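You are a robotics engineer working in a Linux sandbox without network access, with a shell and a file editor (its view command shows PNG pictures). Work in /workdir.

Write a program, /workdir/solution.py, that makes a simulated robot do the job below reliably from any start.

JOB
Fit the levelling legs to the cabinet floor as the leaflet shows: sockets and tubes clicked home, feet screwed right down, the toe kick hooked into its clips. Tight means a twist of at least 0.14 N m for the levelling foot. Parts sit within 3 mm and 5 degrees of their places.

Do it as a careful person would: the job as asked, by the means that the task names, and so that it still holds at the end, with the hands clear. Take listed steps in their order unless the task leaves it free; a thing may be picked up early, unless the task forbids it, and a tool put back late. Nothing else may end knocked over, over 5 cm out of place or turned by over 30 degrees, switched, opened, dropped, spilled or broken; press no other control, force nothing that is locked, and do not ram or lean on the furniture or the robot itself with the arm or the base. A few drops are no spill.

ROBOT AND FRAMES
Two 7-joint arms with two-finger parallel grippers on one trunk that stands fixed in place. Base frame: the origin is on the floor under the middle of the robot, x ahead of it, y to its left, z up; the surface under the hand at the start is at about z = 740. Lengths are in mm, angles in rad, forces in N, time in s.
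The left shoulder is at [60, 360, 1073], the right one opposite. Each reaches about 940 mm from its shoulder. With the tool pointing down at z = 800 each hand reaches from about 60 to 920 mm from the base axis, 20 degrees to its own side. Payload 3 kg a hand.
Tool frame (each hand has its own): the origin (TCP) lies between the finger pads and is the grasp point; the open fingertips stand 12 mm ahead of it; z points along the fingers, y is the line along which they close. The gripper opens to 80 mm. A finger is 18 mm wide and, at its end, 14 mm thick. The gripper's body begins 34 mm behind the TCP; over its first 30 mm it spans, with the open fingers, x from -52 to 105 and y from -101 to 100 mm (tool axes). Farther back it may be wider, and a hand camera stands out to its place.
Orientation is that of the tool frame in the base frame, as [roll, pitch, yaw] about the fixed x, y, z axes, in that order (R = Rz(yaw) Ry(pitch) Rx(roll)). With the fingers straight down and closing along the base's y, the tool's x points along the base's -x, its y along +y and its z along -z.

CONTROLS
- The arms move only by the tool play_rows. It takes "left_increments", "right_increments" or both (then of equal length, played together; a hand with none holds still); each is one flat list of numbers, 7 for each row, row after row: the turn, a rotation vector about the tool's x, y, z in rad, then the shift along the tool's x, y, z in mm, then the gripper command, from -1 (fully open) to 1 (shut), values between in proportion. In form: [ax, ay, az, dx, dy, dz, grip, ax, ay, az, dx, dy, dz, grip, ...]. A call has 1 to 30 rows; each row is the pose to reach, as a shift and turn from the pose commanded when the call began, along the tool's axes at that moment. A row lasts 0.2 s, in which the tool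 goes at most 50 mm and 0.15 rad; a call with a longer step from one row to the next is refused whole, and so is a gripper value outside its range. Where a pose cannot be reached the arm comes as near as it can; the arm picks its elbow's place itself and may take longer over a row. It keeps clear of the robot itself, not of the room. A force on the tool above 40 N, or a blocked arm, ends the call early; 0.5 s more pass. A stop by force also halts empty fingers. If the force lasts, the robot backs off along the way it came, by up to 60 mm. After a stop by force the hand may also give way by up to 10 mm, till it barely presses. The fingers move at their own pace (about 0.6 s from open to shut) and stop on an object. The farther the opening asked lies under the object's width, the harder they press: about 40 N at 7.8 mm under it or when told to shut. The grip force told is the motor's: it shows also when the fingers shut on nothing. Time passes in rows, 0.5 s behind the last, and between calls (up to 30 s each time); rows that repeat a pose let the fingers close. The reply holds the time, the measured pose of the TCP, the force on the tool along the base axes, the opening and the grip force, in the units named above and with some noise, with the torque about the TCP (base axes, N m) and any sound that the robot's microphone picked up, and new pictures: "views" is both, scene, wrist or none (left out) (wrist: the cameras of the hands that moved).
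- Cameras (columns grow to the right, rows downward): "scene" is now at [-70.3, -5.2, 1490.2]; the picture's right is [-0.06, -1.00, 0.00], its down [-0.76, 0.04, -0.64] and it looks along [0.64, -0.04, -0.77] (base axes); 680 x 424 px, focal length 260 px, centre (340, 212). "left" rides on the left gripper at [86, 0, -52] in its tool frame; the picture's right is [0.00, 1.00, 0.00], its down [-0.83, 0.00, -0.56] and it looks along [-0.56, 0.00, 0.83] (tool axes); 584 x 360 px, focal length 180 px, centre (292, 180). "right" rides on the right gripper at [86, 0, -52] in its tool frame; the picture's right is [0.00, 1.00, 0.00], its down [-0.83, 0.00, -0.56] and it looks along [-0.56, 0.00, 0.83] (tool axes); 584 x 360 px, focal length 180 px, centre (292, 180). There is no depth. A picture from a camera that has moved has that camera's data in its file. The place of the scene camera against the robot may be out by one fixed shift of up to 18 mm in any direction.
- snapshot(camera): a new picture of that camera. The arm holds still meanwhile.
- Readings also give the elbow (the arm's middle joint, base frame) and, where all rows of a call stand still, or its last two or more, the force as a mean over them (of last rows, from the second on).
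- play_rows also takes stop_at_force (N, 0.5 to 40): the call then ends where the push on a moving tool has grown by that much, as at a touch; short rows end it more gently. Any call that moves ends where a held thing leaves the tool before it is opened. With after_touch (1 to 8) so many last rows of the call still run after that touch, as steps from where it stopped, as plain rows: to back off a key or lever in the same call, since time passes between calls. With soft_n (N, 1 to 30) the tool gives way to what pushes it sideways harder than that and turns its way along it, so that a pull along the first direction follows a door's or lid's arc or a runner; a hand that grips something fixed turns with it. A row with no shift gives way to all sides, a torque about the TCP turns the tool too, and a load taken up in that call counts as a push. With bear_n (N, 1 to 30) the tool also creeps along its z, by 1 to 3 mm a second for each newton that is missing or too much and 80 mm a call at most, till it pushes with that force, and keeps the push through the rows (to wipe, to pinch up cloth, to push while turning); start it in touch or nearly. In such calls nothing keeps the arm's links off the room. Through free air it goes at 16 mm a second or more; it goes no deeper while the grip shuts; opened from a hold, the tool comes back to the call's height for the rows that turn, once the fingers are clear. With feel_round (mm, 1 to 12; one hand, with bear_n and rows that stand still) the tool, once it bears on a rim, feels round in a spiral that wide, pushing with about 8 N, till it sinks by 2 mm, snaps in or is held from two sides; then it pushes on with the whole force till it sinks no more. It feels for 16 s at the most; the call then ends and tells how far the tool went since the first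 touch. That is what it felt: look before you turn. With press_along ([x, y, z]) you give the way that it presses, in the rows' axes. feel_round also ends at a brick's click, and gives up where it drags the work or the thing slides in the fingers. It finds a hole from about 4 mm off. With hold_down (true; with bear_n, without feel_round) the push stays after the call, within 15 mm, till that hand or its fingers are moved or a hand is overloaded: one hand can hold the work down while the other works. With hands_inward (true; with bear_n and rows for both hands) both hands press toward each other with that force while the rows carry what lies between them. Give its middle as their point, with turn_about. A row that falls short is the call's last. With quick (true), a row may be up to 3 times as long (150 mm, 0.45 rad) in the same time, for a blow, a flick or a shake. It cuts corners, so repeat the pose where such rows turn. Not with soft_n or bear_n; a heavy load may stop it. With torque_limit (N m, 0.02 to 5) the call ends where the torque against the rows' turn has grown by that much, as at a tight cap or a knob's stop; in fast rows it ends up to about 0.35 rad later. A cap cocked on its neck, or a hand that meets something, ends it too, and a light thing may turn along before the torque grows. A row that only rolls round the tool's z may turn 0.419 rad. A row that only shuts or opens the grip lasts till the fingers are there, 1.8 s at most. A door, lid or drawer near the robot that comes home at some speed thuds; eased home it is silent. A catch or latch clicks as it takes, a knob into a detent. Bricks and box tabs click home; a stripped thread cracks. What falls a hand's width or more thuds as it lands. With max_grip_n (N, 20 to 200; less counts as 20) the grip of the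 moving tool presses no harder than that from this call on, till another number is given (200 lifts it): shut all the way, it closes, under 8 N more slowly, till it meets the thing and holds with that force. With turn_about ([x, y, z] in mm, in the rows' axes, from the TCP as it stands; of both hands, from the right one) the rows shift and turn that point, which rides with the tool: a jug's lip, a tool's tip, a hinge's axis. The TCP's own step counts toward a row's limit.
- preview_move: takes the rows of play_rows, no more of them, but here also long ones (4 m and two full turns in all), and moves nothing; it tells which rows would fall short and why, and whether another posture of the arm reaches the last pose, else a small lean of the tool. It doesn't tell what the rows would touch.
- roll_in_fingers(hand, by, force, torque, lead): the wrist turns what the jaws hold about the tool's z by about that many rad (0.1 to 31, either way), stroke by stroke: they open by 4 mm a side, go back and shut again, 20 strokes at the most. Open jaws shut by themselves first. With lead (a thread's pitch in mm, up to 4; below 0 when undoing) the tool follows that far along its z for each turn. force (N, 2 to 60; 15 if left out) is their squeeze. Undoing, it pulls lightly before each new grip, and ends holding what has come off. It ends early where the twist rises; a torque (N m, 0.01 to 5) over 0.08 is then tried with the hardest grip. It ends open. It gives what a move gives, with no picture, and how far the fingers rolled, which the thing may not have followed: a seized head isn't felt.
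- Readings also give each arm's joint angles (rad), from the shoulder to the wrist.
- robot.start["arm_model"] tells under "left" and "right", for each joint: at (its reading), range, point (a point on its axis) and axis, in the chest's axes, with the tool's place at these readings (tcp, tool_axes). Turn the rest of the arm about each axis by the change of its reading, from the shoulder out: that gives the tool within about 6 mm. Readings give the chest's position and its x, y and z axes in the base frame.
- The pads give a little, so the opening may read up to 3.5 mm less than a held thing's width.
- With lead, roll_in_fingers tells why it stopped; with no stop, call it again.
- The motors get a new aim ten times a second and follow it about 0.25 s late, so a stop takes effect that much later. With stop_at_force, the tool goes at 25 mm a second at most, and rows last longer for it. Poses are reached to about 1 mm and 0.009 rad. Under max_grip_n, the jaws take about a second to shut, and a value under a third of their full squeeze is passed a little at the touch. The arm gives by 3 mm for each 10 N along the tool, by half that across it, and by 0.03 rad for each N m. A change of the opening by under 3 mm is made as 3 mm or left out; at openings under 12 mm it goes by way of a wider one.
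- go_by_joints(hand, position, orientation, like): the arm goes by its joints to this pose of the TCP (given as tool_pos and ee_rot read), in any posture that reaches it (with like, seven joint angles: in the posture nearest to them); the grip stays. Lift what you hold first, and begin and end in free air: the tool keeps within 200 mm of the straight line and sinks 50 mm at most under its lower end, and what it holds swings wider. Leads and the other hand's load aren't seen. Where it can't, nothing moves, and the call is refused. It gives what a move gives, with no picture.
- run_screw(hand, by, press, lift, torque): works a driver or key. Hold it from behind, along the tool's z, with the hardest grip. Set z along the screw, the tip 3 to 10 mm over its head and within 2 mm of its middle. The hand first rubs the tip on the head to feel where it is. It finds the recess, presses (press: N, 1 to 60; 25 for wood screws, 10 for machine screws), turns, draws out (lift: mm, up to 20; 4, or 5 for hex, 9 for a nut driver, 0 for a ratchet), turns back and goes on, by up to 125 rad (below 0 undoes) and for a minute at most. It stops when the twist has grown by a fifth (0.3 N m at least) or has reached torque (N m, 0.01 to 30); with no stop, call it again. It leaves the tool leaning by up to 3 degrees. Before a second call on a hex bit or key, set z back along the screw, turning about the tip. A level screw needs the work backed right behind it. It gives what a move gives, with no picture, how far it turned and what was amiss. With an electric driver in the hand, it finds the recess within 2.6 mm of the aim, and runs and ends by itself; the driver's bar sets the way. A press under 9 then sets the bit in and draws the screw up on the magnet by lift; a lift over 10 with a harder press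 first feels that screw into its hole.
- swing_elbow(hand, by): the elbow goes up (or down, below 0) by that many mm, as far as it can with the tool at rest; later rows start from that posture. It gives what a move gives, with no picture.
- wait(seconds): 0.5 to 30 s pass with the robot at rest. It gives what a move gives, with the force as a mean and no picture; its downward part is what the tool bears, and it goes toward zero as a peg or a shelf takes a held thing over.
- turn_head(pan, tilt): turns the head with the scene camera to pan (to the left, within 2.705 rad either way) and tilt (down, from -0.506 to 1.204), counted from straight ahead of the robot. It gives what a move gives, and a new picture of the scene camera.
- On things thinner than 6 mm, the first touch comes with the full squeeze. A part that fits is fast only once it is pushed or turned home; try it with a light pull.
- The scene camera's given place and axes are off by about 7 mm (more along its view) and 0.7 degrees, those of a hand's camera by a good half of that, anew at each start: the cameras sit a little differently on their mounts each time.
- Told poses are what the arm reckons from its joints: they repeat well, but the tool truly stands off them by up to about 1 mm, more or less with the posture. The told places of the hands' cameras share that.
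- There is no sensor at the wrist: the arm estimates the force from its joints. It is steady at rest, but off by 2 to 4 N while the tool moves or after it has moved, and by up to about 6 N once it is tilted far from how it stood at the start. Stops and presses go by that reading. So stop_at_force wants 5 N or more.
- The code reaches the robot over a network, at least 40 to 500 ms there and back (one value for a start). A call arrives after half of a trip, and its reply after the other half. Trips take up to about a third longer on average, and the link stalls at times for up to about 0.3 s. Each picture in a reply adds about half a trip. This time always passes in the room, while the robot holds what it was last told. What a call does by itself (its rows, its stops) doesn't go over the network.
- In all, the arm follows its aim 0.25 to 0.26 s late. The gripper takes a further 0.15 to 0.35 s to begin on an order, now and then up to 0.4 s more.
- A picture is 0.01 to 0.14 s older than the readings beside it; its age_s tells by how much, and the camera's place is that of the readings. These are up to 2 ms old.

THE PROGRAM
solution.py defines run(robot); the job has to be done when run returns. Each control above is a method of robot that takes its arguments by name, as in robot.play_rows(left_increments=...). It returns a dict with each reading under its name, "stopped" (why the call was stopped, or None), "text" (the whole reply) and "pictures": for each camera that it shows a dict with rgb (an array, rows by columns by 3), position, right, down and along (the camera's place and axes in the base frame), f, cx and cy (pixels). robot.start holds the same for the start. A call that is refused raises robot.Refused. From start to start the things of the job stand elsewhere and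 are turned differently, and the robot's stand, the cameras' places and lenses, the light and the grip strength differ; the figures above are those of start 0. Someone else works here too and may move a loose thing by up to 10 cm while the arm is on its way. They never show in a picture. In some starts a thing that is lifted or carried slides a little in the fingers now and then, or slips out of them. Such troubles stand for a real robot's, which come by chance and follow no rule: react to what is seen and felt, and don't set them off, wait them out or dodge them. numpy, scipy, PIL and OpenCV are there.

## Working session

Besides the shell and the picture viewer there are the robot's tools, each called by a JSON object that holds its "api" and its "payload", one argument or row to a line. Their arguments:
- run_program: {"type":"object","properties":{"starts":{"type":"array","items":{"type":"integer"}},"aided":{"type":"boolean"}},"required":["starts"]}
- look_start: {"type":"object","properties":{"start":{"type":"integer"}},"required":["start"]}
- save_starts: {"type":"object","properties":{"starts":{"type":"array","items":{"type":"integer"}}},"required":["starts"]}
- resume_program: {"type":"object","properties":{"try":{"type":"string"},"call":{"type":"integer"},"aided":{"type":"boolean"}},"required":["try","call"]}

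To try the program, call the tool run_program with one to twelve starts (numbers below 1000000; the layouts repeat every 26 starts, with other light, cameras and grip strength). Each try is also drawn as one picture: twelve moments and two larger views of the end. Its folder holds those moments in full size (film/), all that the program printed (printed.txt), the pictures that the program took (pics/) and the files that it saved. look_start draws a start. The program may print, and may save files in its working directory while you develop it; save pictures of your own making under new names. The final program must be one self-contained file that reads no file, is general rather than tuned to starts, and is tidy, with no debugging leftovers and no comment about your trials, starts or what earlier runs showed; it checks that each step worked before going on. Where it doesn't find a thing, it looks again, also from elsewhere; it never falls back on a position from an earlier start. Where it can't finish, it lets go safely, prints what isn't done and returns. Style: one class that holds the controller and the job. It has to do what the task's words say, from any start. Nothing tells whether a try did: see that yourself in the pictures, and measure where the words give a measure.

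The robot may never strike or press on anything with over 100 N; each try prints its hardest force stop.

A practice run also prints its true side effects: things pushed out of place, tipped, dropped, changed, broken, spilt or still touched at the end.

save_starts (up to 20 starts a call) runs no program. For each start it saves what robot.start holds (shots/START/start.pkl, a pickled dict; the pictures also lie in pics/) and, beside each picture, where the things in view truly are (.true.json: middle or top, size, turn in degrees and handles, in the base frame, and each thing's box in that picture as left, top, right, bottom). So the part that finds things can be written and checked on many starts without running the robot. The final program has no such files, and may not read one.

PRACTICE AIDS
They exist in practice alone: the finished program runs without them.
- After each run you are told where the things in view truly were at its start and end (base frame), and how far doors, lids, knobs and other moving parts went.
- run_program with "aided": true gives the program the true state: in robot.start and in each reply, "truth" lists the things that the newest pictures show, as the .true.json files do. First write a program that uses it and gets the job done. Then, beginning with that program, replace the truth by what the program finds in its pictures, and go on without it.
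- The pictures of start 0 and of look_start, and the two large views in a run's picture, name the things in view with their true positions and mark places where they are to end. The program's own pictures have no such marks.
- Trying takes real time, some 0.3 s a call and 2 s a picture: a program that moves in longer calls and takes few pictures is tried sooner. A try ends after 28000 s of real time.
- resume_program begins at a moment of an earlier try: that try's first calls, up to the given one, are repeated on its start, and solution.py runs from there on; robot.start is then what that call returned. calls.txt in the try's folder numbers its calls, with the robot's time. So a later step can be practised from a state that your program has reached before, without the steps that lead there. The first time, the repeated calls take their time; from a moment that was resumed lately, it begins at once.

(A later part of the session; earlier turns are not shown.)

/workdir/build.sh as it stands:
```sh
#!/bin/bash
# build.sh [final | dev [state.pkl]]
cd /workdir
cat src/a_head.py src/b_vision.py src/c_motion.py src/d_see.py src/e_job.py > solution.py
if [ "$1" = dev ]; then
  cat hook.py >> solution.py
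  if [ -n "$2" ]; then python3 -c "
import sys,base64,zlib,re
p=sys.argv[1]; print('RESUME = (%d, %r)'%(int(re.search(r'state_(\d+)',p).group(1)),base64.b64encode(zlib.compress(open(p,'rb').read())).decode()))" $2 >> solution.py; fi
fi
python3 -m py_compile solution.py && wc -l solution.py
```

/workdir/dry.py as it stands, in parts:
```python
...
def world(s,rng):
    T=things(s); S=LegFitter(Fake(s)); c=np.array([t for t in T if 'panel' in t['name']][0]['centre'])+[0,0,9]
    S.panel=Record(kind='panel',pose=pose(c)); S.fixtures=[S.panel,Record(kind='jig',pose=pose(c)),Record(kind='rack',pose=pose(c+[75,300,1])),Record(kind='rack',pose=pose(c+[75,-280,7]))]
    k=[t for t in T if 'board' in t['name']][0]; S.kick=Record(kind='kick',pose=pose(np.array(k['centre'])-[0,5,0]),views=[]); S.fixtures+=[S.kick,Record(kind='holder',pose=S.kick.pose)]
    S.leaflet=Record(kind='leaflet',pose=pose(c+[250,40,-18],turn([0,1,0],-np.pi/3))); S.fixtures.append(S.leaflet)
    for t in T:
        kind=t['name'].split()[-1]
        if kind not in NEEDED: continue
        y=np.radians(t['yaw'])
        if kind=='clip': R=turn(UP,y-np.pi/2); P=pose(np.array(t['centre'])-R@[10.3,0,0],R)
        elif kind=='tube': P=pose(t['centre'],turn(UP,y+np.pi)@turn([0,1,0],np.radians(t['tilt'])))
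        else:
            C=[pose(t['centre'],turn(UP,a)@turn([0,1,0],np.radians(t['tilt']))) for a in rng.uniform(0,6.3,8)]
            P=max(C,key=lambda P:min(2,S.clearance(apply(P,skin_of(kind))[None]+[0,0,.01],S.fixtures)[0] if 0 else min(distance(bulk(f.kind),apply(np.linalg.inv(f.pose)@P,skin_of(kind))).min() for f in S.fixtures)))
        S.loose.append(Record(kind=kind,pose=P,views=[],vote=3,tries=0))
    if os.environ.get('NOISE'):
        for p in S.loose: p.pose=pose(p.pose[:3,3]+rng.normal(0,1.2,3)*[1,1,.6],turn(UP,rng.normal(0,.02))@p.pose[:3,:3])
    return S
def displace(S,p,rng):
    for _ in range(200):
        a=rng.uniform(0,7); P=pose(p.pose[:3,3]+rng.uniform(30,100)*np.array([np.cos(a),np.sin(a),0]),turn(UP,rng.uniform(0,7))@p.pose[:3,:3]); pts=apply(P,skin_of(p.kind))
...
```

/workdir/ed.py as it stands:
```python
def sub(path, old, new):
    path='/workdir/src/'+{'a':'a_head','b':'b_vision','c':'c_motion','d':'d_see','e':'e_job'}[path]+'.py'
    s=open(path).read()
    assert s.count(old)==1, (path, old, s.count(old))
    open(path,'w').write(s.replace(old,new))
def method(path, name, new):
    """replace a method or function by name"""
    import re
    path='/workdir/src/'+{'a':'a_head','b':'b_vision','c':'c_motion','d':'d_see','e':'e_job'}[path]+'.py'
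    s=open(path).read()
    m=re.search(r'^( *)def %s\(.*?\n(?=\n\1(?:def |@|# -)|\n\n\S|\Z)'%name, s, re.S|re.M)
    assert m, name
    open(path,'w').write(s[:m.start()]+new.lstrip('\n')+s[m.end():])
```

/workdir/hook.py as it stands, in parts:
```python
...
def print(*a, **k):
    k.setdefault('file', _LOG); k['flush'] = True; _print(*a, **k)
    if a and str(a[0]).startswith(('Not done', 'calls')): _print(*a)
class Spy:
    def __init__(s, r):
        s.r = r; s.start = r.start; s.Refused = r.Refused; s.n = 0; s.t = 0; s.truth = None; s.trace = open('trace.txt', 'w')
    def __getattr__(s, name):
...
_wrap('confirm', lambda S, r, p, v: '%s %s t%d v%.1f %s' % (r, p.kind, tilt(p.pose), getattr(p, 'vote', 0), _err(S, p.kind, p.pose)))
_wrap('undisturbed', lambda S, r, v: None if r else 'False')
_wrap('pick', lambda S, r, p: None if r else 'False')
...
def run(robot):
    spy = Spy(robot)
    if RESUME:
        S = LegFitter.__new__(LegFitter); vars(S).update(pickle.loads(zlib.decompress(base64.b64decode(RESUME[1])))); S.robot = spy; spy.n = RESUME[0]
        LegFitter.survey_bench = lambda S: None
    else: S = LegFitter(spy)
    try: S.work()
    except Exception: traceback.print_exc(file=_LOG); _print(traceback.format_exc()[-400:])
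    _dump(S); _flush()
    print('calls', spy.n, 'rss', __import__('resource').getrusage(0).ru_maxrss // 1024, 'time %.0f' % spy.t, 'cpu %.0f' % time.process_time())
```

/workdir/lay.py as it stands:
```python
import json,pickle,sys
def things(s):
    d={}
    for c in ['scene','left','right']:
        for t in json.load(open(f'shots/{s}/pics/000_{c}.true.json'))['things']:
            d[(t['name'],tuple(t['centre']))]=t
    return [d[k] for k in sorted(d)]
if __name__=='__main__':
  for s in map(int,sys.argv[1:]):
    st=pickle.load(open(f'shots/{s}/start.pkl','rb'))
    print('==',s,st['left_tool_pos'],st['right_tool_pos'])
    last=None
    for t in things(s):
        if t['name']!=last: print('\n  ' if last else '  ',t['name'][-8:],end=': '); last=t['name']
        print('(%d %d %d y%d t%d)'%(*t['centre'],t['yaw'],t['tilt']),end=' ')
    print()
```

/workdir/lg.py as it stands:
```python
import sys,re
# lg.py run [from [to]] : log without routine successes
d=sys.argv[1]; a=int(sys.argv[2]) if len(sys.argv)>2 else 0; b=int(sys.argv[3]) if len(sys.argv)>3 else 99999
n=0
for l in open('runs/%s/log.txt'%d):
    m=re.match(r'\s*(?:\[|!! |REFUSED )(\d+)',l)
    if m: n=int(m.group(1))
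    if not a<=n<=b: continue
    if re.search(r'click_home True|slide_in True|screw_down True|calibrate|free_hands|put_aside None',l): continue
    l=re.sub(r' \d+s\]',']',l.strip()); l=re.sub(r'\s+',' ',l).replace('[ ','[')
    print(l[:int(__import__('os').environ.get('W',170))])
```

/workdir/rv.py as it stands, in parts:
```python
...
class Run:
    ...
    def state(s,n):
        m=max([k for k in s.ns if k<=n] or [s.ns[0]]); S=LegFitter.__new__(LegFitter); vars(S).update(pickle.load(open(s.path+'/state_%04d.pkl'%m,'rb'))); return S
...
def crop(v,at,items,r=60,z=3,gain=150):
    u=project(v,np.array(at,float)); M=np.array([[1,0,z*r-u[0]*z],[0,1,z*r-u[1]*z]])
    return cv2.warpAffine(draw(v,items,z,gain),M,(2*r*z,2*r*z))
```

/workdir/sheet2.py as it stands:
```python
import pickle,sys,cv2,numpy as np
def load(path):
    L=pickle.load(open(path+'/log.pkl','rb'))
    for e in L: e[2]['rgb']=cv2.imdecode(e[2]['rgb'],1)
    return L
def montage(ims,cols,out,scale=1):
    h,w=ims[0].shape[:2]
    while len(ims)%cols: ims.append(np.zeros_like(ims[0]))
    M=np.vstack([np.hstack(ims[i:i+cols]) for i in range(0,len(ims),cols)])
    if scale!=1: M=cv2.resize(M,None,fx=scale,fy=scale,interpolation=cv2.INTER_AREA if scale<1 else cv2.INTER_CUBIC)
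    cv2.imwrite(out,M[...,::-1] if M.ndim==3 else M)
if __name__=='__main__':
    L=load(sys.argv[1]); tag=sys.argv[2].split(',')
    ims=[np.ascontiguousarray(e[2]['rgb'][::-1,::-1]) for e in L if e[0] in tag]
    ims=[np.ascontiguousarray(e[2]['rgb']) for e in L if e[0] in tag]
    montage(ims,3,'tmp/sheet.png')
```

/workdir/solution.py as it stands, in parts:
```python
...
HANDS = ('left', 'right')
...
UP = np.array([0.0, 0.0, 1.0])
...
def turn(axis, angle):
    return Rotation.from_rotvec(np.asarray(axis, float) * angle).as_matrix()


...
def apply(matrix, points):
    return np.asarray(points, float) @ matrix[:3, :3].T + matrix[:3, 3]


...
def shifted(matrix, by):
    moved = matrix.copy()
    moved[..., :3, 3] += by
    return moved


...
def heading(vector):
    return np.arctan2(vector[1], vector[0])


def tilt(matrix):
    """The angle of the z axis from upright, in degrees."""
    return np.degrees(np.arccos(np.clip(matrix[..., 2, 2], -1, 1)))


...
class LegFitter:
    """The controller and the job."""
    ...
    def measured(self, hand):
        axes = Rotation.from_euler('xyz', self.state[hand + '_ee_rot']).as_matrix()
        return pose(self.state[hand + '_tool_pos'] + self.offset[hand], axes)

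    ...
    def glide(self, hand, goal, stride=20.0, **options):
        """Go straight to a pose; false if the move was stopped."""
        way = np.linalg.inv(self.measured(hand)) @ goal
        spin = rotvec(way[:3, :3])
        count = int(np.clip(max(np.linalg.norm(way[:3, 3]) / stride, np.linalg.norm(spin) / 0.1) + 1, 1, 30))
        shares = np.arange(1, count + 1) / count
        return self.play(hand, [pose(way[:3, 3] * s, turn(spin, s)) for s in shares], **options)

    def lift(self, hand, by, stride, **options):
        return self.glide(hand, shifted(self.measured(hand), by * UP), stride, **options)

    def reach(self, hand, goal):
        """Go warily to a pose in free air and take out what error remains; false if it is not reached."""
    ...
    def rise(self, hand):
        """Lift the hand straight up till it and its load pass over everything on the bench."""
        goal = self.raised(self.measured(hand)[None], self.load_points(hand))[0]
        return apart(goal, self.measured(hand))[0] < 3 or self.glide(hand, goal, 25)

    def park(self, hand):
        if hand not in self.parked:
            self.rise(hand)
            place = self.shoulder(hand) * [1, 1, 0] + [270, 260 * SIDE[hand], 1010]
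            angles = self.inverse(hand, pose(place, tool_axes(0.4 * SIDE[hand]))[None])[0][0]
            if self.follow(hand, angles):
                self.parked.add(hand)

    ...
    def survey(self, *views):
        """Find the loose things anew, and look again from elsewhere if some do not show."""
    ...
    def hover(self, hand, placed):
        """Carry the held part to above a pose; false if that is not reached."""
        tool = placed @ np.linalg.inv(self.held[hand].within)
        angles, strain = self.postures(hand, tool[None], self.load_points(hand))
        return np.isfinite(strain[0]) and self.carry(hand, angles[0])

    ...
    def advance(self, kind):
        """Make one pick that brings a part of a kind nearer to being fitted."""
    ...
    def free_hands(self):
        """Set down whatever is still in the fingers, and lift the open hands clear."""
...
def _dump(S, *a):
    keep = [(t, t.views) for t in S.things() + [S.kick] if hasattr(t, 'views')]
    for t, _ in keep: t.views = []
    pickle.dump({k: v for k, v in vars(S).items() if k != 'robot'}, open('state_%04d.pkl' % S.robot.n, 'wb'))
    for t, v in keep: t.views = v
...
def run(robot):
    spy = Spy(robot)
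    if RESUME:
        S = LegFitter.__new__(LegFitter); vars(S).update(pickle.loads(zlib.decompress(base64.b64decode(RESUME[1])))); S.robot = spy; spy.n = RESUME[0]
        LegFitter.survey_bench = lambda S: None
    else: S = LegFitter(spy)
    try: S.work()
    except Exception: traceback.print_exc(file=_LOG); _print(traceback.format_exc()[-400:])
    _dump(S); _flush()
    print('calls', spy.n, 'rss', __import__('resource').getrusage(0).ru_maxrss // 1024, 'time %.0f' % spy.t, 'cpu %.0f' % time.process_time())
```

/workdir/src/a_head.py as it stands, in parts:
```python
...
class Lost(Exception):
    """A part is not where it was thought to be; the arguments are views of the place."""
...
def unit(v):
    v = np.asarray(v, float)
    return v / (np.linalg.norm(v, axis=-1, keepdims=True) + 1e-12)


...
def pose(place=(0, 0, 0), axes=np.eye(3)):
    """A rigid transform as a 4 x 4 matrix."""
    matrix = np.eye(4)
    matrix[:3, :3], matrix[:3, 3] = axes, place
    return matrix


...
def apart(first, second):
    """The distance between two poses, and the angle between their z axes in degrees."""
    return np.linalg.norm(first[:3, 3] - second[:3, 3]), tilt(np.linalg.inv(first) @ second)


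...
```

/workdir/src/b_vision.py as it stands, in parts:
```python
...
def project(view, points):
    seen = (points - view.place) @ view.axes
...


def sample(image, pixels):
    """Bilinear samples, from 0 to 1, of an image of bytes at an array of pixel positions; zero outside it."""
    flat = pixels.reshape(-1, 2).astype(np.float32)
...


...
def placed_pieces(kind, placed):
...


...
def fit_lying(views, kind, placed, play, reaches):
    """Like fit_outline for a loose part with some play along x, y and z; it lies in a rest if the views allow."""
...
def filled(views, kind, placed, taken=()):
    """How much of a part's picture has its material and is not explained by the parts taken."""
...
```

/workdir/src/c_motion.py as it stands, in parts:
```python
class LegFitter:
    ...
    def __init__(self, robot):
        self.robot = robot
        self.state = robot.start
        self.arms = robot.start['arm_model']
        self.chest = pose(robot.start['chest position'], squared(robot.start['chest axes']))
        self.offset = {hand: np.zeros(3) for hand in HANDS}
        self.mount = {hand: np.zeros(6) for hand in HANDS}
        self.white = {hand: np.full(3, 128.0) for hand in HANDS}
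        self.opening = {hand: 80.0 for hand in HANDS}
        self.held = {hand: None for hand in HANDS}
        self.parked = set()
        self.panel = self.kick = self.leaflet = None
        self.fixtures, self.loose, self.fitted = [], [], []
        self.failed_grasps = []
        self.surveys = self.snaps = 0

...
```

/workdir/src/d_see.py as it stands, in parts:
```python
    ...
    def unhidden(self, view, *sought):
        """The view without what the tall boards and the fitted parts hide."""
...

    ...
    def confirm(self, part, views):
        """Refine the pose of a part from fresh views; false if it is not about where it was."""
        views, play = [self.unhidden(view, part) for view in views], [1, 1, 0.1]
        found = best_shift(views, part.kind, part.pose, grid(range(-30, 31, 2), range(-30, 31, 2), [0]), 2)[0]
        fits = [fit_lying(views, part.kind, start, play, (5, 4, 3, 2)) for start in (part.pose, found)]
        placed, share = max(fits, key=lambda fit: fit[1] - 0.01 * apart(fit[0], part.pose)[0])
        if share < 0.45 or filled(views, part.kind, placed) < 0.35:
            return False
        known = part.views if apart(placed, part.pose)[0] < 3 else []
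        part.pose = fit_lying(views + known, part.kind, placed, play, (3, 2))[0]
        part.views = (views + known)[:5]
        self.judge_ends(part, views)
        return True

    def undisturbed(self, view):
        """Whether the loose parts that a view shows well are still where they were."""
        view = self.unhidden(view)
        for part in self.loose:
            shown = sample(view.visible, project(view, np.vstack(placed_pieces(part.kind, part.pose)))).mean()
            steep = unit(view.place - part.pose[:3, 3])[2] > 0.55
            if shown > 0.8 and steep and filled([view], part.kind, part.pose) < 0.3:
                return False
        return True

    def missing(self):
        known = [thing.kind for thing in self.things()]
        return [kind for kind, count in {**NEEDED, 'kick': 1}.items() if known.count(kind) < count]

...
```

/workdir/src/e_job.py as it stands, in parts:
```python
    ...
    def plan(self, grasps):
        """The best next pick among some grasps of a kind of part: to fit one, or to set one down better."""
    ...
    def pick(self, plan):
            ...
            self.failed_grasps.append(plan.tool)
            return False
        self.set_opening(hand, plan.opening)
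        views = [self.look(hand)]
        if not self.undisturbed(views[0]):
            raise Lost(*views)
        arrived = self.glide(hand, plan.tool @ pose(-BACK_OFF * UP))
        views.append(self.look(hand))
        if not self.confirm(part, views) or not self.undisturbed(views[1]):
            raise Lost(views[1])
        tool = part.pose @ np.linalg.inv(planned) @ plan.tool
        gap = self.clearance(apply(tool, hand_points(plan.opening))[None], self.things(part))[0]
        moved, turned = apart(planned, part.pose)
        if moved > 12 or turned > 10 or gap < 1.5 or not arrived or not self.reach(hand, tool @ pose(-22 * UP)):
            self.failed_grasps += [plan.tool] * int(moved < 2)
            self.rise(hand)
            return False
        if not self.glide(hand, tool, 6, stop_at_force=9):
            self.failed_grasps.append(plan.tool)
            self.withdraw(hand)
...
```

View /workdir/tmp/o.png

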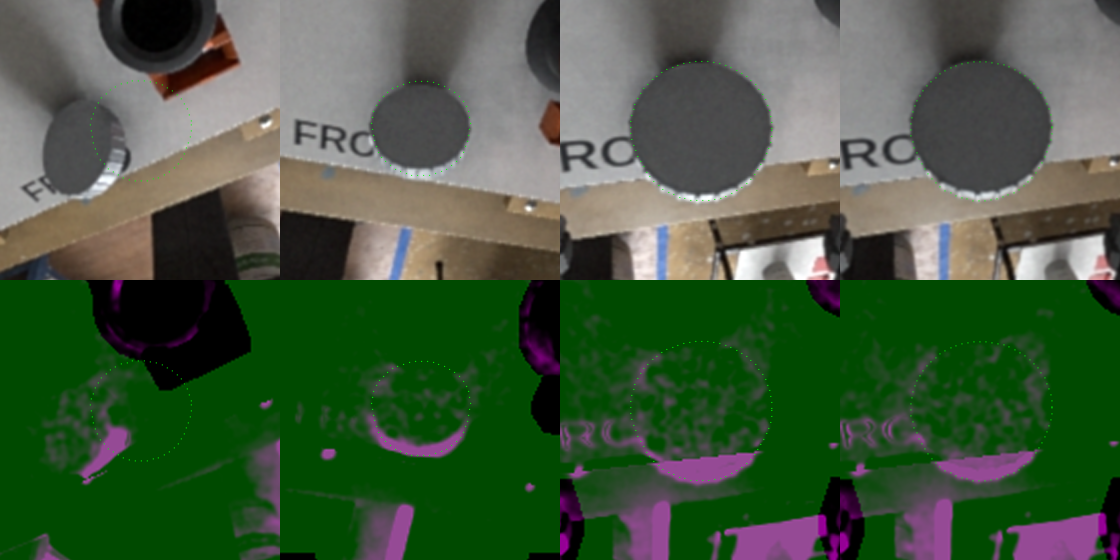

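```bash
cd /workdir && cat > /tmp/e6.py <<'EOF'
import sys; sys.path.insert(0,'/workdir')
from ed import *
sub('d', "        if share < 0.45 or filled(views, part.kind, placed) < 0.35:\n", "        if share < (0.45 if filled(views, part.kind, placed) > 0.35 else 0.7):\n")
method('d','undisturbed','''
    def undisturbed(self, view):
        """Whether the loose parts that a view shows well are still where they were; no place is doubted twice."""
        view = self.unhidden(view)
        for part in self.loose:
            shown = sample(view.visible, project(view, np.vstack(placed_pieces(part.kind, part.pose)))).mean()
            steep = unit(view.place - part.pose[:3, 3])[2] > 0.55
            new = all(apart(part.pose, doubted)[0] > 10 for doubted in self.doubted)
            if shown > 0.8 and steep and new and filled([view], part.kind, part.pose) < 0.3:
                self.doubted.append(part.pose)
                return False
        return True
''')
sub('c', "        self.failed_grasps = []\n", "        self.failed_grasps, self.doubted = [], []\n")
sub('e', """        if not self.confirm(part, views) or not self.undisturbed(views[1]):
            raise Lost(views[1])
""", """        if not self.confirm(part, views) or not self.undisturbed(views[1]):
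            self.failed_grasps.append(plan.tool)
            raise Lost(views[1])
""")
EOF
python3 /tmp/e6.py; sed -i "s/S.robot = spy; spy.n = RESUME\[0\]/S.robot = spy; spy.n = RESUME[0]; vars(S).setdefault('doubted', [])/" hook.py; grep -n "def \|tube" dry.py | head -20; ls runs/022_start116 | grep state | tr '\n' ' '; python3 lg.py 022_start116 | grep plan | cut -c1-100
```

```text
4:    def __init__(s,n): s.start=pickle.load(open(f'shots/{n}/start.pkl','rb'))
5:def world(s,rng):
15:        elif kind=='tube': P=pose(t['centre'],turn(UP,y+np.pi)@turn([0,1,0],np.radians(t['tilt'])))
23:def displace(S,p,rng):
27:def dry(S,K,tag):
49:    os.makedirs('tmp/stuck',exist_ok=True); K=os.environ.get('K','socket,tube,clip,foot').split(',')
state_0071.pkl state_0095.pkl state_0123.pkl state_0147.pkl state_0170.pkl state_0207.pkl state_0236.pkl state_0259.pkl state_0287.pkl state_0310.pkl state_0333.pkl state_0359.pkl state_0381.pkl state_0402.pkl state_0431.pkl state_0455.pkl state_0494.pkl state_0520.pkl state_0544.pkl state_0568.pkl state_0589.pkl state_0628.pkl state_0659.pkl [71] plan left socket at[783. 251. 760.] t0 lean0 gap12 cost2 -> fit
[95] plan right socket at[527. 261. 760.] t0 lean0 gap12 cost2 -> fit
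[123] plan right socket at[691. 97. 766.] t0 lean0 gap11 cost3 -> fit
[147] plan left socket at[779. 97. 765.] t0 lean0 gap11 cost23 -> rest t0 lean0 at[594. -159.]
[170] plan right socket at[594. -159. 778.] t0 lean0 gap12 cost2 -> fit
[207] plan right tube at[581. 101. 777.] t0 lean0 gap12 cost3 -> fit
[236] plan left tube at[510. 92. 755.] t86 lean36 gap7 cost28 -> rest t0 lean50 at[726. -158.]
[259] plan right tube at[726. -158. 794.] t0 lean0 gap12 cost3 -> fit
[287] plan right tube at[601. 41. 753.] t89 lean29 gap5 cost30 -> rest t0 lean59 at[550. -158.]
[310] plan right tube at[550. -158. 794.] t0 lean0 gap12 cost3 -> fit
[333] plan right tube at[770. -158. 794.] t0 lean0 gap12 cost3 -> fit
[359] plan left tube at[618. 176. 755.] t90 lean0 gap12 cost43 -> rest t89 lean0 at[594. -157.]
[381] plan left tube at[594. -157. 773.] t89 lean30 gap6 cost30 -> rest t0 lean59 at[550. -157.]
[402] plan right tube at[550. -157. 794.] t0 lean0 gap12 cost3 -> fit
[431] plan right clip at[568. -490. 748.] t0 lean0 gap12 cost4 -> fit
[455] plan right clip at[628. -377. 749.] t0 lean0 gap6 cost7 -> fit
[494] plan right foot at[552. -673. 759.] t0 lean0 gap12 cost3 -> fit
[520] plan right foot at[829. -408. 759.] t0 lean0 gap10 cost3 -> fit
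[544] plan right foot at[475. -395. 759.] t1 lean1 gap12 cost3 -> fit
[568] plan right foot at[883. -509. 759.] t1 lean29 gap12 cost25 -> rest t0 lean30 at[548. -212.]
[589] plan right foot at[548. -212. 778.] t0 lean0 gap12 cost3 -> fit
```

```bash
cd /workdir && cat > probe_roll.py <<'EOF'
EXPS = EXPLIST
def _tubes(S, hand):
    S.robot.wait(seconds=3); S.park(hand); S.robot.snapshot(camera='scene')
    T = [t for t in S.robot.truth if t['name'].endswith('tube')]
    old = [p for p in S.loose if p.kind == 'tube']
    new = [t for t in T if all(np.linalg.norm(p.pose[:3, 3] - t['centre']) > 6 for p in old)]
    S.loose = [p for p in S.loose if p.kind != 'tube']
    for t in T:
        if t['centre'][2] > 700:
            tl = t['tilt'] if t['tilt'] < 150 else 0
            S.loose.append(Record(kind='tube', pose=pose(np.array(t['centre']) - UP, turn(UP, np.radians(t['yaw']) + np.pi) @ turn([0, 1, 0], np.radians(tl))), views=[], leg=None, vote=2, seen_from=[], tries=0))
    return new
def _exp(S, hand, lying):
    mode, x, y, h, d, stride = EXPS.pop(0)
    L = S.held[hand]; tool = S.measured(hand)
    for yaw in (0, .5, -.5, 1, -1, 1.5, -1.5, 2.2, -2.2, 3):
        P = tool @ L.within; P[:3, :3] = turn(UP, yaw) @ P[:3, :3]
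        P[:3, 3] = apply(S.panel.pose, [x, y, h + (15 if lying else 36)])
        if S.hover(hand, P): break
    S.reach(hand, P @ np.linalg.inv(L.within))
    step = S.measured(hand)[:3, :3].T @ (stride * np.array([np.cos(np.radians(d)), np.sin(np.radians(d)), 0]))
    rows = [float(v) for k in range(8) for v in (0, 0, 0, *(step * (k + 1)), 1 if k < 2 else -0.3)]
    S.state = S.robot.play_rows(**{hand + '_increments': rows}, views='none')
    S.held[hand] = None; S.opening[hand] = 52.0; S.rise(hand)
    new = _tubes(S, hand)
    print('calls EXP', mode, (x, y), 'h', h, 'dir', d, 'v', stride * 5, 'axis %.0f' % np.degrees(heading(P[:3, 2])) if lying else '', '->', [((np.array(t['centre']) - S.panel.pose[:3, 3]).round().tolist(), t['tilt']) for t in new])
_sd = LegFitter.set_down
def _set(S, hand, place):
    if EXPS[0][0] == 'L' and 60 < tilt(S.measured(hand) @ S.held[hand].within): _exp(S, hand, True); return True
    return _sd(S, hand, place)
def _work(S):
    for _ in range(80):
        if not EXPS or not any(p.kind == 'tube' for p in S.loose): break
        try: S.advance('tube')
        except Lost: S.free_hands(); [_tubes(S, h) for h in HANDS]
LegFitter.fit = lambda S, hand: _exp(S, hand, False); LegFitter.set_down = _set; LegFitter.work = _work; LegFitter.judge_ends = lambda *a: None
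LegFitter.look_into = lambda *a: None
EOF
sed -i "s/vars(S).setdefault('doubted', \[\])/vars(S).setdefault('doubted', [])/" hook.py
./build.sh dev runs/022_start116/state_0207.pkl && sed "s/EXPLIST/[('U',0,-20,h,90,s) for h,s in ((122,20),(122,20),(40,20),(40,20),(40,8),(15,8),(15,20),(122,1),(122,1),(40,1))]+[('L',0,-20,h,90,s) for h,s in ((122,20),(40,20),(40,8),(15,8),(122,1))]/" probe_roll.py >> solution.py
```

```text
1750 solution.py
```

{"api": "resume_program", "payload": {
  "try": "runs/022_start116",
  "call": 207,
  "aided": true
}}

```text
start 116: the program ran to its end; ended at 895 s after 311 calls; force stops 0; side effects: none; picture: runs/023_start116/film.png
truly, at the start (base frame, mm): toe kick clip middle [618.0, -379.0, 749.0], turned -80.0 degrees; toe kick clip middle [568.0, -481.0, 749.0], turned 176.0 degrees; toe kick board middle [665.0, -580.0, 791.0], turned 0.0 degrees; leg socket middle [527.0, 260.0, 760.0], turned 110.0 degrees; leg tube middle [601.0, 40.0, 755.0], turned 14.0 degrees; levelling foot middle [475.0, -396.0, 760.0], turned -143.0 degrees; leg socket middle [691.0, 96.0, 766.0], turned -90.0 degrees; leg tube middle [511.0, 92.0, 755.0], turned 94.0 degrees; levelling foot middle [883.0, -509.0, 760.0], turned -97.0 degrees; leg socket middle [783.0, 250.0, 760.0], turned -102.0 degrees; leg tube middle [582.0, 101.0, 776.0], turned -107.0 degrees; levelling foot middle [829.0, -409.0, 760.0], turned 169.0 degrees; leg socket middle [779.0, 96.0, 766.0], turned -90.0 degrees; leg tube middle [617.0, 176.0, 755.0], turned -156.0 degrees; levelling foot middle [552.0, -674.0, 760.0], turned -34.0 degrees; cabinet floor panel middle [660.0, -160.0, 749.0], turned -90.0 degrees
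truly, at the end (base frame, mm): toe kick clip middle [618.0, -379.0, 749.0], turned -80.0 degrees; toe kick clip middle [568.0, -481.0, 749.0], turned 176.0 degrees; toe kick board middle [665.0, -580.0, 791.0], turned 0.0 degrees; leg socket middle [750.0, -59.0, 766.0], turned -114.0 degrees; leg tube middle [601.0, 40.0, 755.0], turned 14.0 degrees; levelling foot middle [475.0, -396.0, 760.0], turned -143.0 degrees; leg socket middle [750.0, -259.0, 766.0], turned 60.0 degrees; leg tube middle [511.0, 92.0, 755.0], turned 94.0 degrees; levelling foot middle [883.0, -509.0, 760.0], turned -97.0 degrees; leg socket middle [620.0, -59.0, 766.0], turned -13.0 degrees; leg tube middle [661.0, -174.0, 794.0], turned -109.0 degrees; levelling foot middle [829.0, -409.0, 760.0], turned 169.0 degrees; leg socket middle [620.0, -259.0, 766.0], turned -120.0 degrees; leg tube middle [617.0, 176.0, 755.0], turned -156.0 degrees; levelling foot middle [552.0, -674.0, 760.0], turned -34.0 degrees
calls EXP U (0, -20) h 122 dir 90 v 100  -> [([-2.0, 36.0, 36.0], 0)]
calls EXP U (0, -20) h 122 dir 90 v 100  -> [([1.0, 56.0, 36.0], 0)]
calls EXP U (0, -20) h 40 dir 90 v 100  -> [([0.0, 39.0, 36.0], 0)]
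calls EXP U (0, -20) h 40 dir 90 v 100  -> [([0.0, 37.0, 36.0], 0)]
calls EXP U (0, -20) h 40 dir 90 v 40  -> [([0.0, 9.0, 36.0], 0)]
calls EXP U (0, -20) h 15 dir 90 v 40  -> [([0.0, 0.0, 36.0], 0)]
calls EXP U (0, -20) h 15 dir 90 v 100  -> [([-1.0, 34.0, 36.0], 0)]
calls EXP U (0, -20) h 122 dir 90 v 5  -> [([0.0, -17.0, 36.0], 0)]
calls EXP U (0, -20) h 122 dir 90 v 5  -> [([0.0, -15.0, 36.0], 0)]
calls EXP U (0, -20) h 40 dir 90 v 5  -> [([0.0, -17.0, 36.0], 0)]
calls EXP L (0, -20) h 122 dir 90 v 100  -> [([-1.0, 62.0, 36.0], 0)]
calls EXP L (0, -20) h 40 dir 90 v 100  -> [([0.0, 36.0, 36.0], 0)]
calls EXP L (0, -20) h 40 dir 90 v 40  -> [([0.0, 5.0, 36.0], 0)]
calls EXP L (0, -20) h 15 dir 90 v 40  -> [([-1.0, 4.0, 36.0], 0)]
calls EXP L (0, -20) h 122 dir 90 v 5  -> [([1.0, -16.0, 36.0], 0)]
calls 518 rss 193 time 895 cpu 17
```

```bash
cd /workdir && python3 - <<'EOF'
s=open('probe_roll.py').read()
s=s.replace("""        try: S.advance('tube')
""","""        for p in S.loose:
            if p.kind == 'tube': p.tries = 30 * (tilt(p.pose) < 45) * (EXPS[0][0] == 'L')
        try: S.advance('tube')
""")
s=s.replace("""    for yaw in (0, .5, -.5, 1, -1, 1.5, -1.5, 2.2, -2.2, 3):
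        P = tool @ L.within; P[:3, :3] = turn(UP, yaw) @ P[:3, :3]
""","""    P = tool @ L.within; y0 = (np.radians(d + 90) - heading(P[:3, 2]) + np.pi / 2) % np.pi - np.pi / 2
    for yaw in (y0, y0 + np.pi, 0):
        P = tool @ L.within; P[:3, :3] = turn(UP, yaw) @ P[:3, :3]
""")
open('probe_roll.py','w').write(s)
EOF
./build.sh dev runs/022_start116/state_0207.pkl && sed "s/EXPLIST/[('L',25,y,h,d,s) for y,h,d,s in ((-20,122,90,20),(-20,40,90,20),(-20,40,90,8),(-20,122,90,40),(-20,122,90,1),(-20,15,90,8),(100,122,90,1),(100,40,90,10),(120,122,90,10))]/" probe_roll.py >> solution.py
```

```text
1750 solution.py
```

{"api": "resume_program", "payload": {
  "try": "runs/022_start116",
  "call": 207,
  "aided": true
}}

```text
start 116: the program ran to its end; ended at 2512 s after 1075 calls; force stops 0; side effects: none; picture: runs/024_start116/film.png
truly, at the start (base frame, mm): toe kick clip middle [618.0, -379.0, 749.0], turned -80.0 degrees; toe kick clip middle [568.0, -481.0, 749.0], turned 176.0 degrees; toe kick board middle [665.0, -580.0, 791.0], turned 0.0 degrees; leg socket middle [527.0, 260.0, 760.0], turned 110.0 degrees; leg tube middle [601.0, 40.0, 755.0], turned 14.0 degrees; levelling foot middle [475.0, -396.0, 760.0], turned -143.0 degrees; leg socket middle [691.0, 96.0, 766.0], turned -90.0 degrees; leg tube middle [511.0, 92.0, 755.0], turned 94.0 degrees; levelling foot middle [883.0, -509.0, 760.0], turned -97.0 degrees; leg socket middle [783.0, 250.0, 760.0], turned -102.0 degrees; leg tube middle [582.0, 101.0, 776.0], turned -107.0 degrees; levelling foot middle [829.0, -409.0, 760.0], turned 169.0 degrees; leg socket middle [779.0, 96.0, 766.0], turned -90.0 degrees; leg tube middle [617.0, 176.0, 755.0], turned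 -156.0 degrees; levelling foot middle [552.0, -674.0, 760.0], turned -34.0 degrees; cabinet floor panel middle [660.0, -160.0, 749.0], turned -90.0 degrees
truly, at the end (base frame, mm): toe kick clip middle [618.0, -379.0, 749.0], turned -80.0 degrees; toe kick clip middle [568.0, -481.0, 749.0], turned 176.0 degrees; toe kick board middle [665.0, -580.0, 791.0], turned 0.0 degrees; leg socket middle [750.0, -59.0, 766.0], turned -114.0 degrees; leg tube middle [601.0, 40.0, 755.0], turned 14.0 degrees; levelling foot middle [475.0, -396.0, 760.0], turned -143.0 degrees; leg socket middle [750.0, -259.0, 766.0], turned 60.0 degrees; leg tube middle [685.0, -61.0, 773.0], turned -99.0 degrees; levelling foot middle [883.0, -509.0, 760.0], turned -97.0 degrees; leg socket middle [620.0, -59.0, 766.0], turned -13.0 degrees; leg tube middle [582.0, 101.0, 776.0], turned -107.0 degrees; levelling foot middle [829.0, -409.0, 760.0], turned 169.0 degrees; leg socket middle [620.0, -259.0, 766.0], turned -120.0 degrees; leg tube middle [663.0, -95.0, 787.0], turned -50.0 degrees; levelling foot middle [552.0, -674.0, 760.0], turned -34.0 degrees; cabinet floor panel middle [660.0, -159.0, 749.0], turned -90.0 degrees
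calls EXP L (25, -20) h 122 dir 90 v 100 axis -180 -> [([25.0, 70.0, 15.0], 90)]
calls EXP L (25, -20) h 40 dir 90 v 100 axis 23 -> [([25.0, 97.0, 15.0], 90), ([3.0, 63.0, 29.0], 62)]
calls 1282 rss 308 time 2512 cpu 419
```

```bash
cd /workdir && python3 lg.py 024_start116 | cut -c1-130 | grep -v "look_in_hand moved" | head -40
```

```text
[207] plan left tube at[510. 92. 755.] t86 lean36 gap7 cost28 -> rest t0 lean50 at[726. -158.]
[214] confirm True tube t89 v1.9 err[-0.2 0.3 -0.2] dt-0
!! 222 393s play_rows l 8x[-1.3 -160. 0.2 -0.3] -> [667.4, -19.4, 899.4] F[0.8, -1.0, -1.3] w52.5 ['heard: thud']
calls EXP L (25, -20) h 122 dir 90 v 100 axis -180 -> [([25.0, 70.0, 15.0], 90)]
[226] plan right tube at[685. -88. 772.] t89 lean30 gap5 cost30 -> rest t0 lean59 at[550. -159.]
[234] confirm False tube t89 v2.0 err[0. 0. -1.] dt-0
[234] pick LOST
[242] plan right tube at[685. -88. 772.] t89 lean40 gap4 cost31 -> rest t0 lean50 at[550. -159.]
[249] confirm False tube t89 v2.0 err[0. 0. -1.] dt-0
[249] pick LOST
[256] plan right tube at[685. -88. 772.] t89 lean30 gap5 cost35 -> rest t0 lean59 at[550. -159.]
[264] confirm False tube t89 v2.0 err[0. 0. -1.] dt-0
[264] pick LOST
[272] plan right tube at[685. -88. 772.] t89 lean40 gap4 cost36 -> rest t0 lean50 at[550. -159.]
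[279] confirm False tube t89 v2.0 err[0. 0. -1.] dt-0
[279] pick LOST
[286] plan right tube at[685. -88. 772.] t89 lean30 gap5 cost40 -> rest t0 lean59 at[550. -159.]
[294] confirm False tube t89 v2.0 err[0. 0. -1.] dt-0
[294] pick LOST
[302] plan right tube at[685. -88. 772.] t89 lean40 gap4 cost41 -> rest t0 lean50 at[550. -159.]
[309] confirm False tube t89 v2.0 err[0. 0. -1.] dt-0
[309] pick LOST
[316] plan left tube at[617. 176. 754.] t89 lean0 gap12 cost43 -> rest t89 lean0 at[594. -159.]
[323] confirm True tube t89 v2.0 err[-0.3 0.6 -1. ] dt-0
[329] reach False
calls EXP L (25, -20) h 40 dir 90 v 100 axis 23 -> [([25.0, 97.0, 15.0], 90), ([3.0, 63.0, 29.0], 62)]
[335] plan left tube at[663. -95. 786.] t61 lean27 gap9 cost27 -> rest t0 lean50 at[638. -158.]
[343] confirm False tube t61 v2.0 err[0. 0. -1.] dt-0
[343] pick LOST
[352] plan right tube at[663. -95. 786.] t61 lean27 gap9 cost27 -> rest t0 lean50 at[550. -159.]
[360] confirm False tube t61 v2.0 err[0. 0. -1.] dt-0
[360] pick LOST
[369] plan right tube at[663. -95. 786.] t61 lean42 gap6 cost30 -> rest t0 lean20 at[682. -213.]
[377] confirm False tube t61 v2.0 err[0. 0. -1.] dt-0
[377] pick LOST
[385] plan left tube at[663. -95. 786.] t61 lean12 gap5 cost30 -> rest t0 lean50 at[638. -158.]
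[393] confirm False tube t61 v2.0 err[0. 0. -1.] dt-0
[393] pick LOST
[401] plan right tube at[663. -95. 786.] t61 lean12 gap5 cost30 -> rest t0 lean50 at[550. -159.]
[409] confirm False tube t61 v2.0 err[0. 0. -1.] dt-0
```

```bash
cd /workdir && cat > t1.py <<'EOF'
from rv import *
ims=[]
R=Run('runs/024_start116')
for n in (234,249,343,377):
    S=R.state(n-1); ns=[k for k in R.V if k<=n][-2:]; vs=[R.view(k,S) for k in ns]; p=min([q for q in S.loose if q.kind=='tube'],key=lambda q:abs(q.pose[1,3]+90)+abs(q.pose[2,3]-(772 if n<300 else 786)))
    us=[S.unhidden(v,p) for v in vs]; f=fit_lying(us,'tube',p.pose,[1,1,.1],(5,4,3,2)); print(n,p.pose[:3,3],'filled',filled(us,'tube',p.pose), 'share',f[1],apart(f[0],p.pose))
    v=vs[1];u=us[1]
    a=crop(v,p.pose[:3,3],[('tube',p.pose),('tube',f[0])],70,2); v.rgb=np.dstack([v.tones['black']//2,u.visible//4,v.tones['black']//2]); b=crop(v,p.pose[:3,3],[('tube',p.pose)],70,2)
    ims.append(np.vstack([a,b]))
cv2.imwrite('tmp/o.png',np.hstack(ims)[:,:,::-1])
EOF
python3 t1.py
```

```text
234 [685. -88. 772.] filled 0.6125259289191634 share 0.05181347150259067 (np.float64(0.3879297241541494), np.float64(0.14879026333516338))
249 [685. -88. 772.] filled 0.5739769408730611 share 0.0 (np.float64(0.0), np.float64(0.0))
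343 [663. -95. 786.] filled 0.6406580647271419 share 0.11764705882352941 (np.float64(0.2647095871725802), np.float64(1.0447022481877517))
377 [663. -95. 786.] filled 0.6690222545711197 share 0.03067484662576687 (np.float64(0.17462044908086014), np.float64(0.0873506141122826))
```

View /workdir/tmp/o.png

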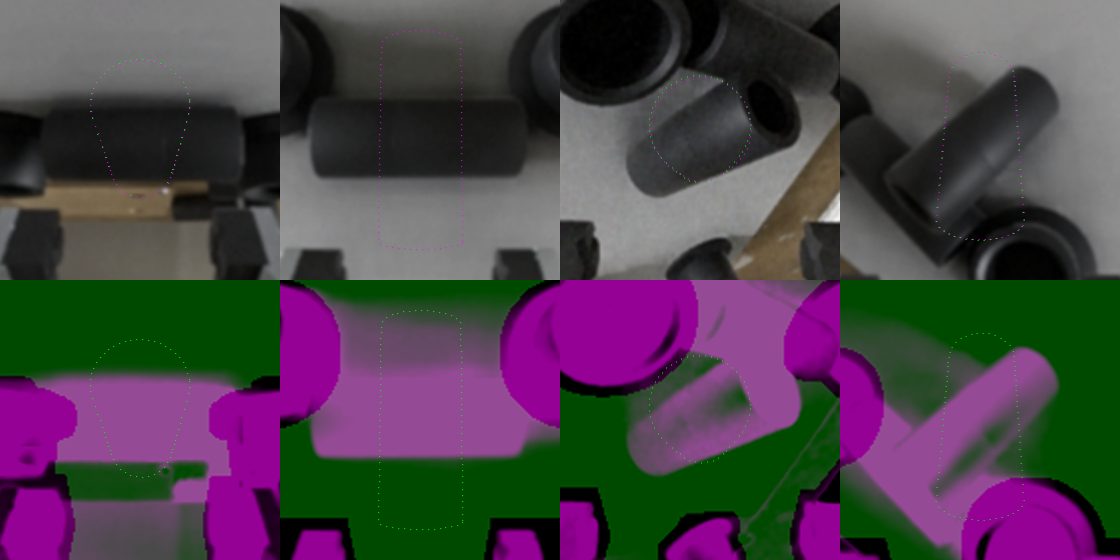

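```bash
cd /workdir && python3 - <<'EOF'
s=open('probe_roll.py').read()
a=s.index("    S.loose = [p for p in S.loose if p.kind != 'tube']"); b=s.index("    return new")
s=s[:a]+"    S.missing = lambda: []; S.survey()\n"+s[b:]
s=s.replace("except Lost: S.free_hands(); [_tubes(S, h) for h in HANDS]","except Lost: S.free_hands(); S.survey()").replace("range(80)","range(20)")
open('probe_roll.py','w').write(s)
EOF
./build.sh dev runs/022_start116/state_0207.pkl && sed "s/EXPLIST/[('L',x,y,h,d,s) for x,y,h,d,s in ((-100,300,20,90,6),(-100,230,122,90,6),(200,250,20,90,20),(200,250,122,90,20),(-100,115,5,90,6))]/" probe_roll.py | sed 's/^    _dump.*//' >> solution.py; sed -i "s/^    _dump(S); _flush()/    vars(S).pop('missing', 0); _dump(S); _flush()/; s/if k != 'robot'}/if k not in ('robot', 'missing')}/" solution.py
```

```text
1750 solution.py
```

{"api": "resume_program", "payload": {
  "try": "runs/022_start116",
  "call": 207,
  "aided": true
}}

```text
start 116: the program ran to its end; ended at 935 s after 378 calls; force stops 0; side effects: none; picture: runs/025_start116/film.png
truly, at the start (base frame, mm): toe kick clip middle [618.0, -379.0, 749.0], turned -80.0 degrees; toe kick clip middle [568.0, -481.0, 749.0], turned 176.0 degrees; toe kick board middle [665.0, -580.0, 791.0], turned 0.0 degrees; leg socket middle [527.0, 260.0, 760.0], turned 110.0 degrees; leg tube middle [601.0, 40.0, 755.0], turned 14.0 degrees; levelling foot middle [475.0, -396.0, 760.0], turned -143.0 degrees; leg socket middle [691.0, 96.0, 766.0], turned -90.0 degrees; leg tube middle [511.0, 92.0, 755.0], turned 94.0 degrees; levelling foot middle [883.0, -509.0, 760.0], turned -97.0 degrees; leg socket middle [783.0, 250.0, 760.0], turned -102.0 degrees; leg tube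 middle [582.0, 101.0, 776.0], turned -107.0 degrees; levelling foot middle [829.0, -409.0, 760.0], turned 169.0 degrees; leg socket middle [779.0, 96.0, 766.0], turned -90.0 degrees; leg tube middle [617.0, 176.0, 755.0], turned -156.0 degrees; levelling foot middle [552.0, -674.0, 760.0], turned -34.0 degrees; cabinet floor panel middle [660.0, -160.0, 749.0], turned -90.0 degrees
truly, at the end (base frame, mm): toe kick clip middle [618.0, -379.0, 749.0], turned -80.0 degrees; toe kick clip middle [568.0, -481.0, 749.0], turned 176.0 degrees; toe kick board middle [665.0, -580.0, 791.0], turned 0.0 degrees; leg socket middle [750.0, -59.0, 766.0], turned -114.0 degrees; leg tube middle [555.0, -16.0, 773.0], turned 117.0 degrees; levelling foot middle [475.0, -396.0, 760.0], turned -143.0 degrees; leg socket middle [750.0, -259.0, 766.0], turned 60.0 degrees; leg tube middle [901.0, 96.0, 776.0], turned 126.0 degrees; levelling foot middle [883.0, -509.0, 760.0], turned -97.0 degrees; leg socket middle [620.0, -59.0, 766.0], turned -13.0 degrees; leg tube middle [587.0, 93.0, 776.0], turned -144.0 degrees; levelling foot middle [829.0, -409.0, 760.0], turned 169.0 degrees; leg socket middle [620.0, -259.0, 766.0], turned -120.0 degrees; leg tube middle [920.0, 212.0, 755.0], turned 125.0 degrees; levelling foot middle [552.0, -674.0, 760.0], turned -34.0 degrees
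calls EXP L (-100, 300) h 20 dir 90 v 30 axis -0 -> [([-90.0, 291.0, -3.0], 90), ([-73.0, 251.0, 18.0], 0)]
calls EXP L (-100, 230) h 122 dir 90 v 30 axis 180 -> [([-128.0, 241.0, -3.0], 90)]
calls EXP L (200, 250) h 20 dir 90 v 100 axis 175 -> [([241.0, 254.0, 18.0], 40)]
calls EXP L (200, 250) h 122 dir 90 v 100 axis 24 -> [([241.0, 254.0, 18.0], 40), ([260.0, 370.0, -3.0], 90)]
calls EXP L (-100, 115) h 5 dir 90 v 30 axis -0 -> [([-105.0, 142.0, 15.0], 90), ([241.0, 254.0, 18.0], 40)]
calls 585 rss 304 time 935 cpu 39
```

```bash
cd /workdir && cat > probe_watch.py <<'EOF'
def _work(S):
    out = []
    for k in range(8):
        r = S.robot.snapshot(camera='scene')
        out.append((r.get('time'), [(t['centre'], t['tilt']) for t in S.robot.truth if t['name'].endswith('tube') and abs(t['centre'][1]) < 200]))
        r = S.robot.snapshot(camera='left')
    print('calls', out)
LegFitter.work = _work
EOF
./build.sh dev runs/022_start111/state_0250.pkl && cat probe_watch.py >> solution.py; sed -n 263,268p runs/022_start111/calls.txt; ls runs/022_start111/film
```

```text
1750 solution.py
263 527.4 s play_rows
264 529.6 s play_rows
265 531.2 s play_rows
266 533.7 s go_by_joints
267 536.1 s play_rows
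268 539.8 s go_by_joints
00_0s.png
01_46s.png
02_106s.png
03_186s.png
04_289s.png
05_448s.png
06_683s.png
07_845s.png
08_1045s.png
09_1290s.png
10_1677s.png
11_2023s.png
```

{"api": "resume_program", "payload": {
  "try": "runs/022_start111",
  "call": 266,
  "aided": true
}}

```text
start 111: the program ran to its end; ended at 542 s after 16 calls; force stops 0; side effects: wl leg on the floor; picture: runs/026_start111/film.png
truly, at the start (base frame, mm): toe kick clip middle [471.0, -228.0, 749.0], turned -66.0 degrees; toe kick clip middle [491.0, -338.0, 749.0], turned 9.0 degrees; toe kick board middle [615.0, -430.0, 791.0], turned 0.0 degrees; leg socket middle [641.0, 334.0, 766.0], turned -90.0 degrees; leg tube middle [467.0, 217.0, 755.0], turned 19.0 degrees; levelling foot middle [491.0, -525.0, 760.0], turned 174.0 degrees; leg socket middle [683.0, 184.0, 761.0], turned 29.0 degrees; leg tube middle [480.0, 398.0, 755.0], turned -170.0 degrees; levelling foot middle [828.0, -332.0, 760.0], turned -126.0 degrees; leg socket middle [788.0, 331.0, 761.0], turned -168.0 degrees; leg tube middle [561.0, 242.0, 755.0], turned 102.0 degrees; levelling foot middle [786.0, -233.0, 760.0], turned 123.0 degrees; leg socket middle [795.0, 227.0, 761.0], turned -83.0 degrees; leg tube middle [588.0, 417.0, 755.0], turned 109.0 degrees; levelling foot middle [594.0, -328.0, 760.0], turned 154.0 degrees; cabinet floor panel middle [610.0, -10.0, 749.0], turned -90.0 degrees
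truly, at the end (base frame, mm): toe kick clip middle [471.0, -228.0, 749.0], turned -66.0 degrees; toe kick clip middle [491.0, -338.0, 749.0], turned 9.0 degrees; toe kick board middle [615.0, -430.0, 791.0], turned 0.0 degrees; leg socket middle [569.0, -110.0, 766.0], turned 0.0 degrees; leg tube middle [362.0, 66.0, 15.0], turned -179.0 degrees; levelling foot middle [491.0, -525.0, 760.0], turned 174.0 degrees; leg socket middle [700.0, 90.0, 766.0], turned 121.0 degrees; leg tube middle [480.0, 398.0, 755.0], turned -170.0 degrees; levelling foot middle [828.0, -332.0, 760.0], turned -126.0 degrees; leg socket middle [570.0, 90.0, 766.0], turned -95.0 degrees; leg tube middle [561.0, 242.0, 755.0], turned 102.0 degrees; levelling foot middle [786.0, -233.0, 760.0], turned 123.0 degrees; leg socket middle [699.0, -110.0, 766.0], turned -73.0 degrees; leg tube middle [588.0, 417.0, 755.0], turned 109.0 degrees; levelling foot middle [594.0, -328.0, 760.0], turned 154.0 degrees; cabinet floor panel middle [609.0, -10.0, 749.0], turned -90.0 degrees
calls [(None, [([488.0, -43.0, 773.0], 90)]), (None, [([283.0, -3.0, 35.0], 101)]), (None, [([325.0, 65.0, 15.0], 90)]), (None, [([360.0, 66.0, 15.0], 90)]), (None, [([362.0, 66.0, 15.0], 90)]), (None, [([362.0, 66.0, 15.0], 90)]), (None, [([362.0, 66.0, 15.0], 90)]), (None, [([362.0, 66.0, 15.0], 90)])]
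calls 266 rss 97 time 0 cpu 1
```

```bash
cd /workdir && cat > probe_watch.py <<'EOF'
def _work(S):
    S.opening['left'] = 0.0; out = []
    S.state = S.robot.wait(seconds=0.5)
    if RISE: S.lift('left', RISE, 10)
    for k in range(8):
        ok = S.glide('left', shifted(S.measured('left'), [90, 45, 0] if k % 4 < 2 else [-90, -45, 0]), STRIDE)
        out.append((S.state['time'], S.state['left_tool_pos'], S.state['left_width']))
        if not ok: break
    for k in range(5):
        r = S.robot.snapshot(camera='scene')
        out.append([(t['centre'], t['tilt']) for t in S.robot.truth if t['name'].endswith('tube') and abs(t['centre'][1]) < 200])
    print('calls', out)
LegFitter.work = _work
EOF
./build.sh dev runs/022_start111/state_0250.pkl && sed 's/RISE/0/g; s/STRIDE/8/' probe_watch.py >> solution.py
```

```text
1750 solution.py
```

{"api": "resume_program", "payload": {
  "try": "runs/022_start111",
  "call": 265,
  "aided": true
}}

```text
start 111: the program ran to its end; ended at 533 s after 1 calls; force stops 0; side effects: wl leg is still touched; picture: runs/027_start111/film.png
truly, at the start (base frame, mm): toe kick clip middle [471.0, -228.0, 749.0], turned -66.0 degrees; toe kick clip middle [491.0, -338.0, 749.0], turned 9.0 degrees; toe kick board middle [615.0, -430.0, 791.0], turned 0.0 degrees; leg socket middle [641.0, 334.0, 766.0], turned -90.0 degrees; leg tube middle [467.0, 217.0, 755.0], turned 19.0 degrees; levelling foot middle [491.0, -525.0, 760.0], turned 174.0 degrees; leg socket middle [683.0, 184.0, 761.0], turned 29.0 degrees; leg tube middle [480.0, 398.0, 755.0], turned -170.0 degrees; levelling foot middle [828.0, -332.0, 760.0], turned -126.0 degrees; leg socket middle [788.0, 331.0, 761.0], turned -168.0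 degrees; leg tube middle [561.0, 242.0, 755.0], turned 102.0 degrees; levelling foot middle [786.0, -233.0, 760.0], turned 123.0 degrees; leg socket middle [795.0, 227.0, 761.0], turned -83.0 degrees; leg tube middle [588.0, 417.0, 755.0], turned 109.0 degrees; levelling foot middle [594.0, -328.0, 760.0], turned 154.0 degrees; cabinet floor panel middle [610.0, -10.0, 749.0], turned -90.0 degrees
truly, at the end (base frame, mm): toe kick clip middle [471.0, -228.0, 749.0], turned -66.0 degrees; toe kick clip middle [491.0, -338.0, 749.0], turned 9.0 degrees; toe kick board middle [615.0, -430.0, 791.0], turned 0.0 degrees; leg socket middle [569.0, -110.0, 766.0], turned 0.0 degrees; leg tube middle [499.0, -8.0, 916.0], turned 90.0 degrees; levelling foot middle [491.0, -525.0, 760.0], turned 174.0 degrees; leg socket middle [700.0, 90.0, 766.0], turned 121.0 degrees; leg tube middle [480.0, 398.0, 755.0], turned -170.0 degrees; levelling foot middle [828.0, -332.0, 760.0], turned -126.0 degrees; leg socket middle [570.0, 90.0, 766.0], turned -95.0 degrees; leg tube middle [561.0, 242.0, 755.0], turned 102.0 degrees; levelling foot middle [786.0, -233.0, 760.0], turned 123.0 degrees; leg socket middle [699.0, -110.0, 766.0], turned -73.0 degrees; leg tube middle [588.0, 417.0, 755.0], turned 109.0 degrees; levelling foot middle [594.0, -328.0, 760.0], turned 154.0 degrees; cabinet floor panel middle [609.0, -10.0, 749.0], turned -90.0 degrees
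 (most recent call last):
  File "solution.py", line 1746, in run
    try: S.work()
         ~~~~~~^^
  File "solution.py", line 1753, in _work
    S.state = S.robot.wait(seconds=0.5)
              ~~~~~~~~~~~~^^^^^^^^^^^^^
  File "solution.py", line 1672, in g
    inc = kw.get(h + '_increments')
                 ~~^~~~~~~~~~~~~~~
TypeError: unsupported operand type(s) for +: 'function' and 'str'

calls 251 rss 92 time 533 cpu 1
```

```bash
cd /workdir && sed -i "s/s.n = 0; s.t = 0;/s.n = 0; s.t = 0; s.h = 'left';/" hook.py && ./build.sh dev runs/022_start111/state_0250.pkl && sed 's/RISE/0/g; s/STRIDE/8/' probe_watch.py >> solution.py
```

```text
1750 solution.py
```

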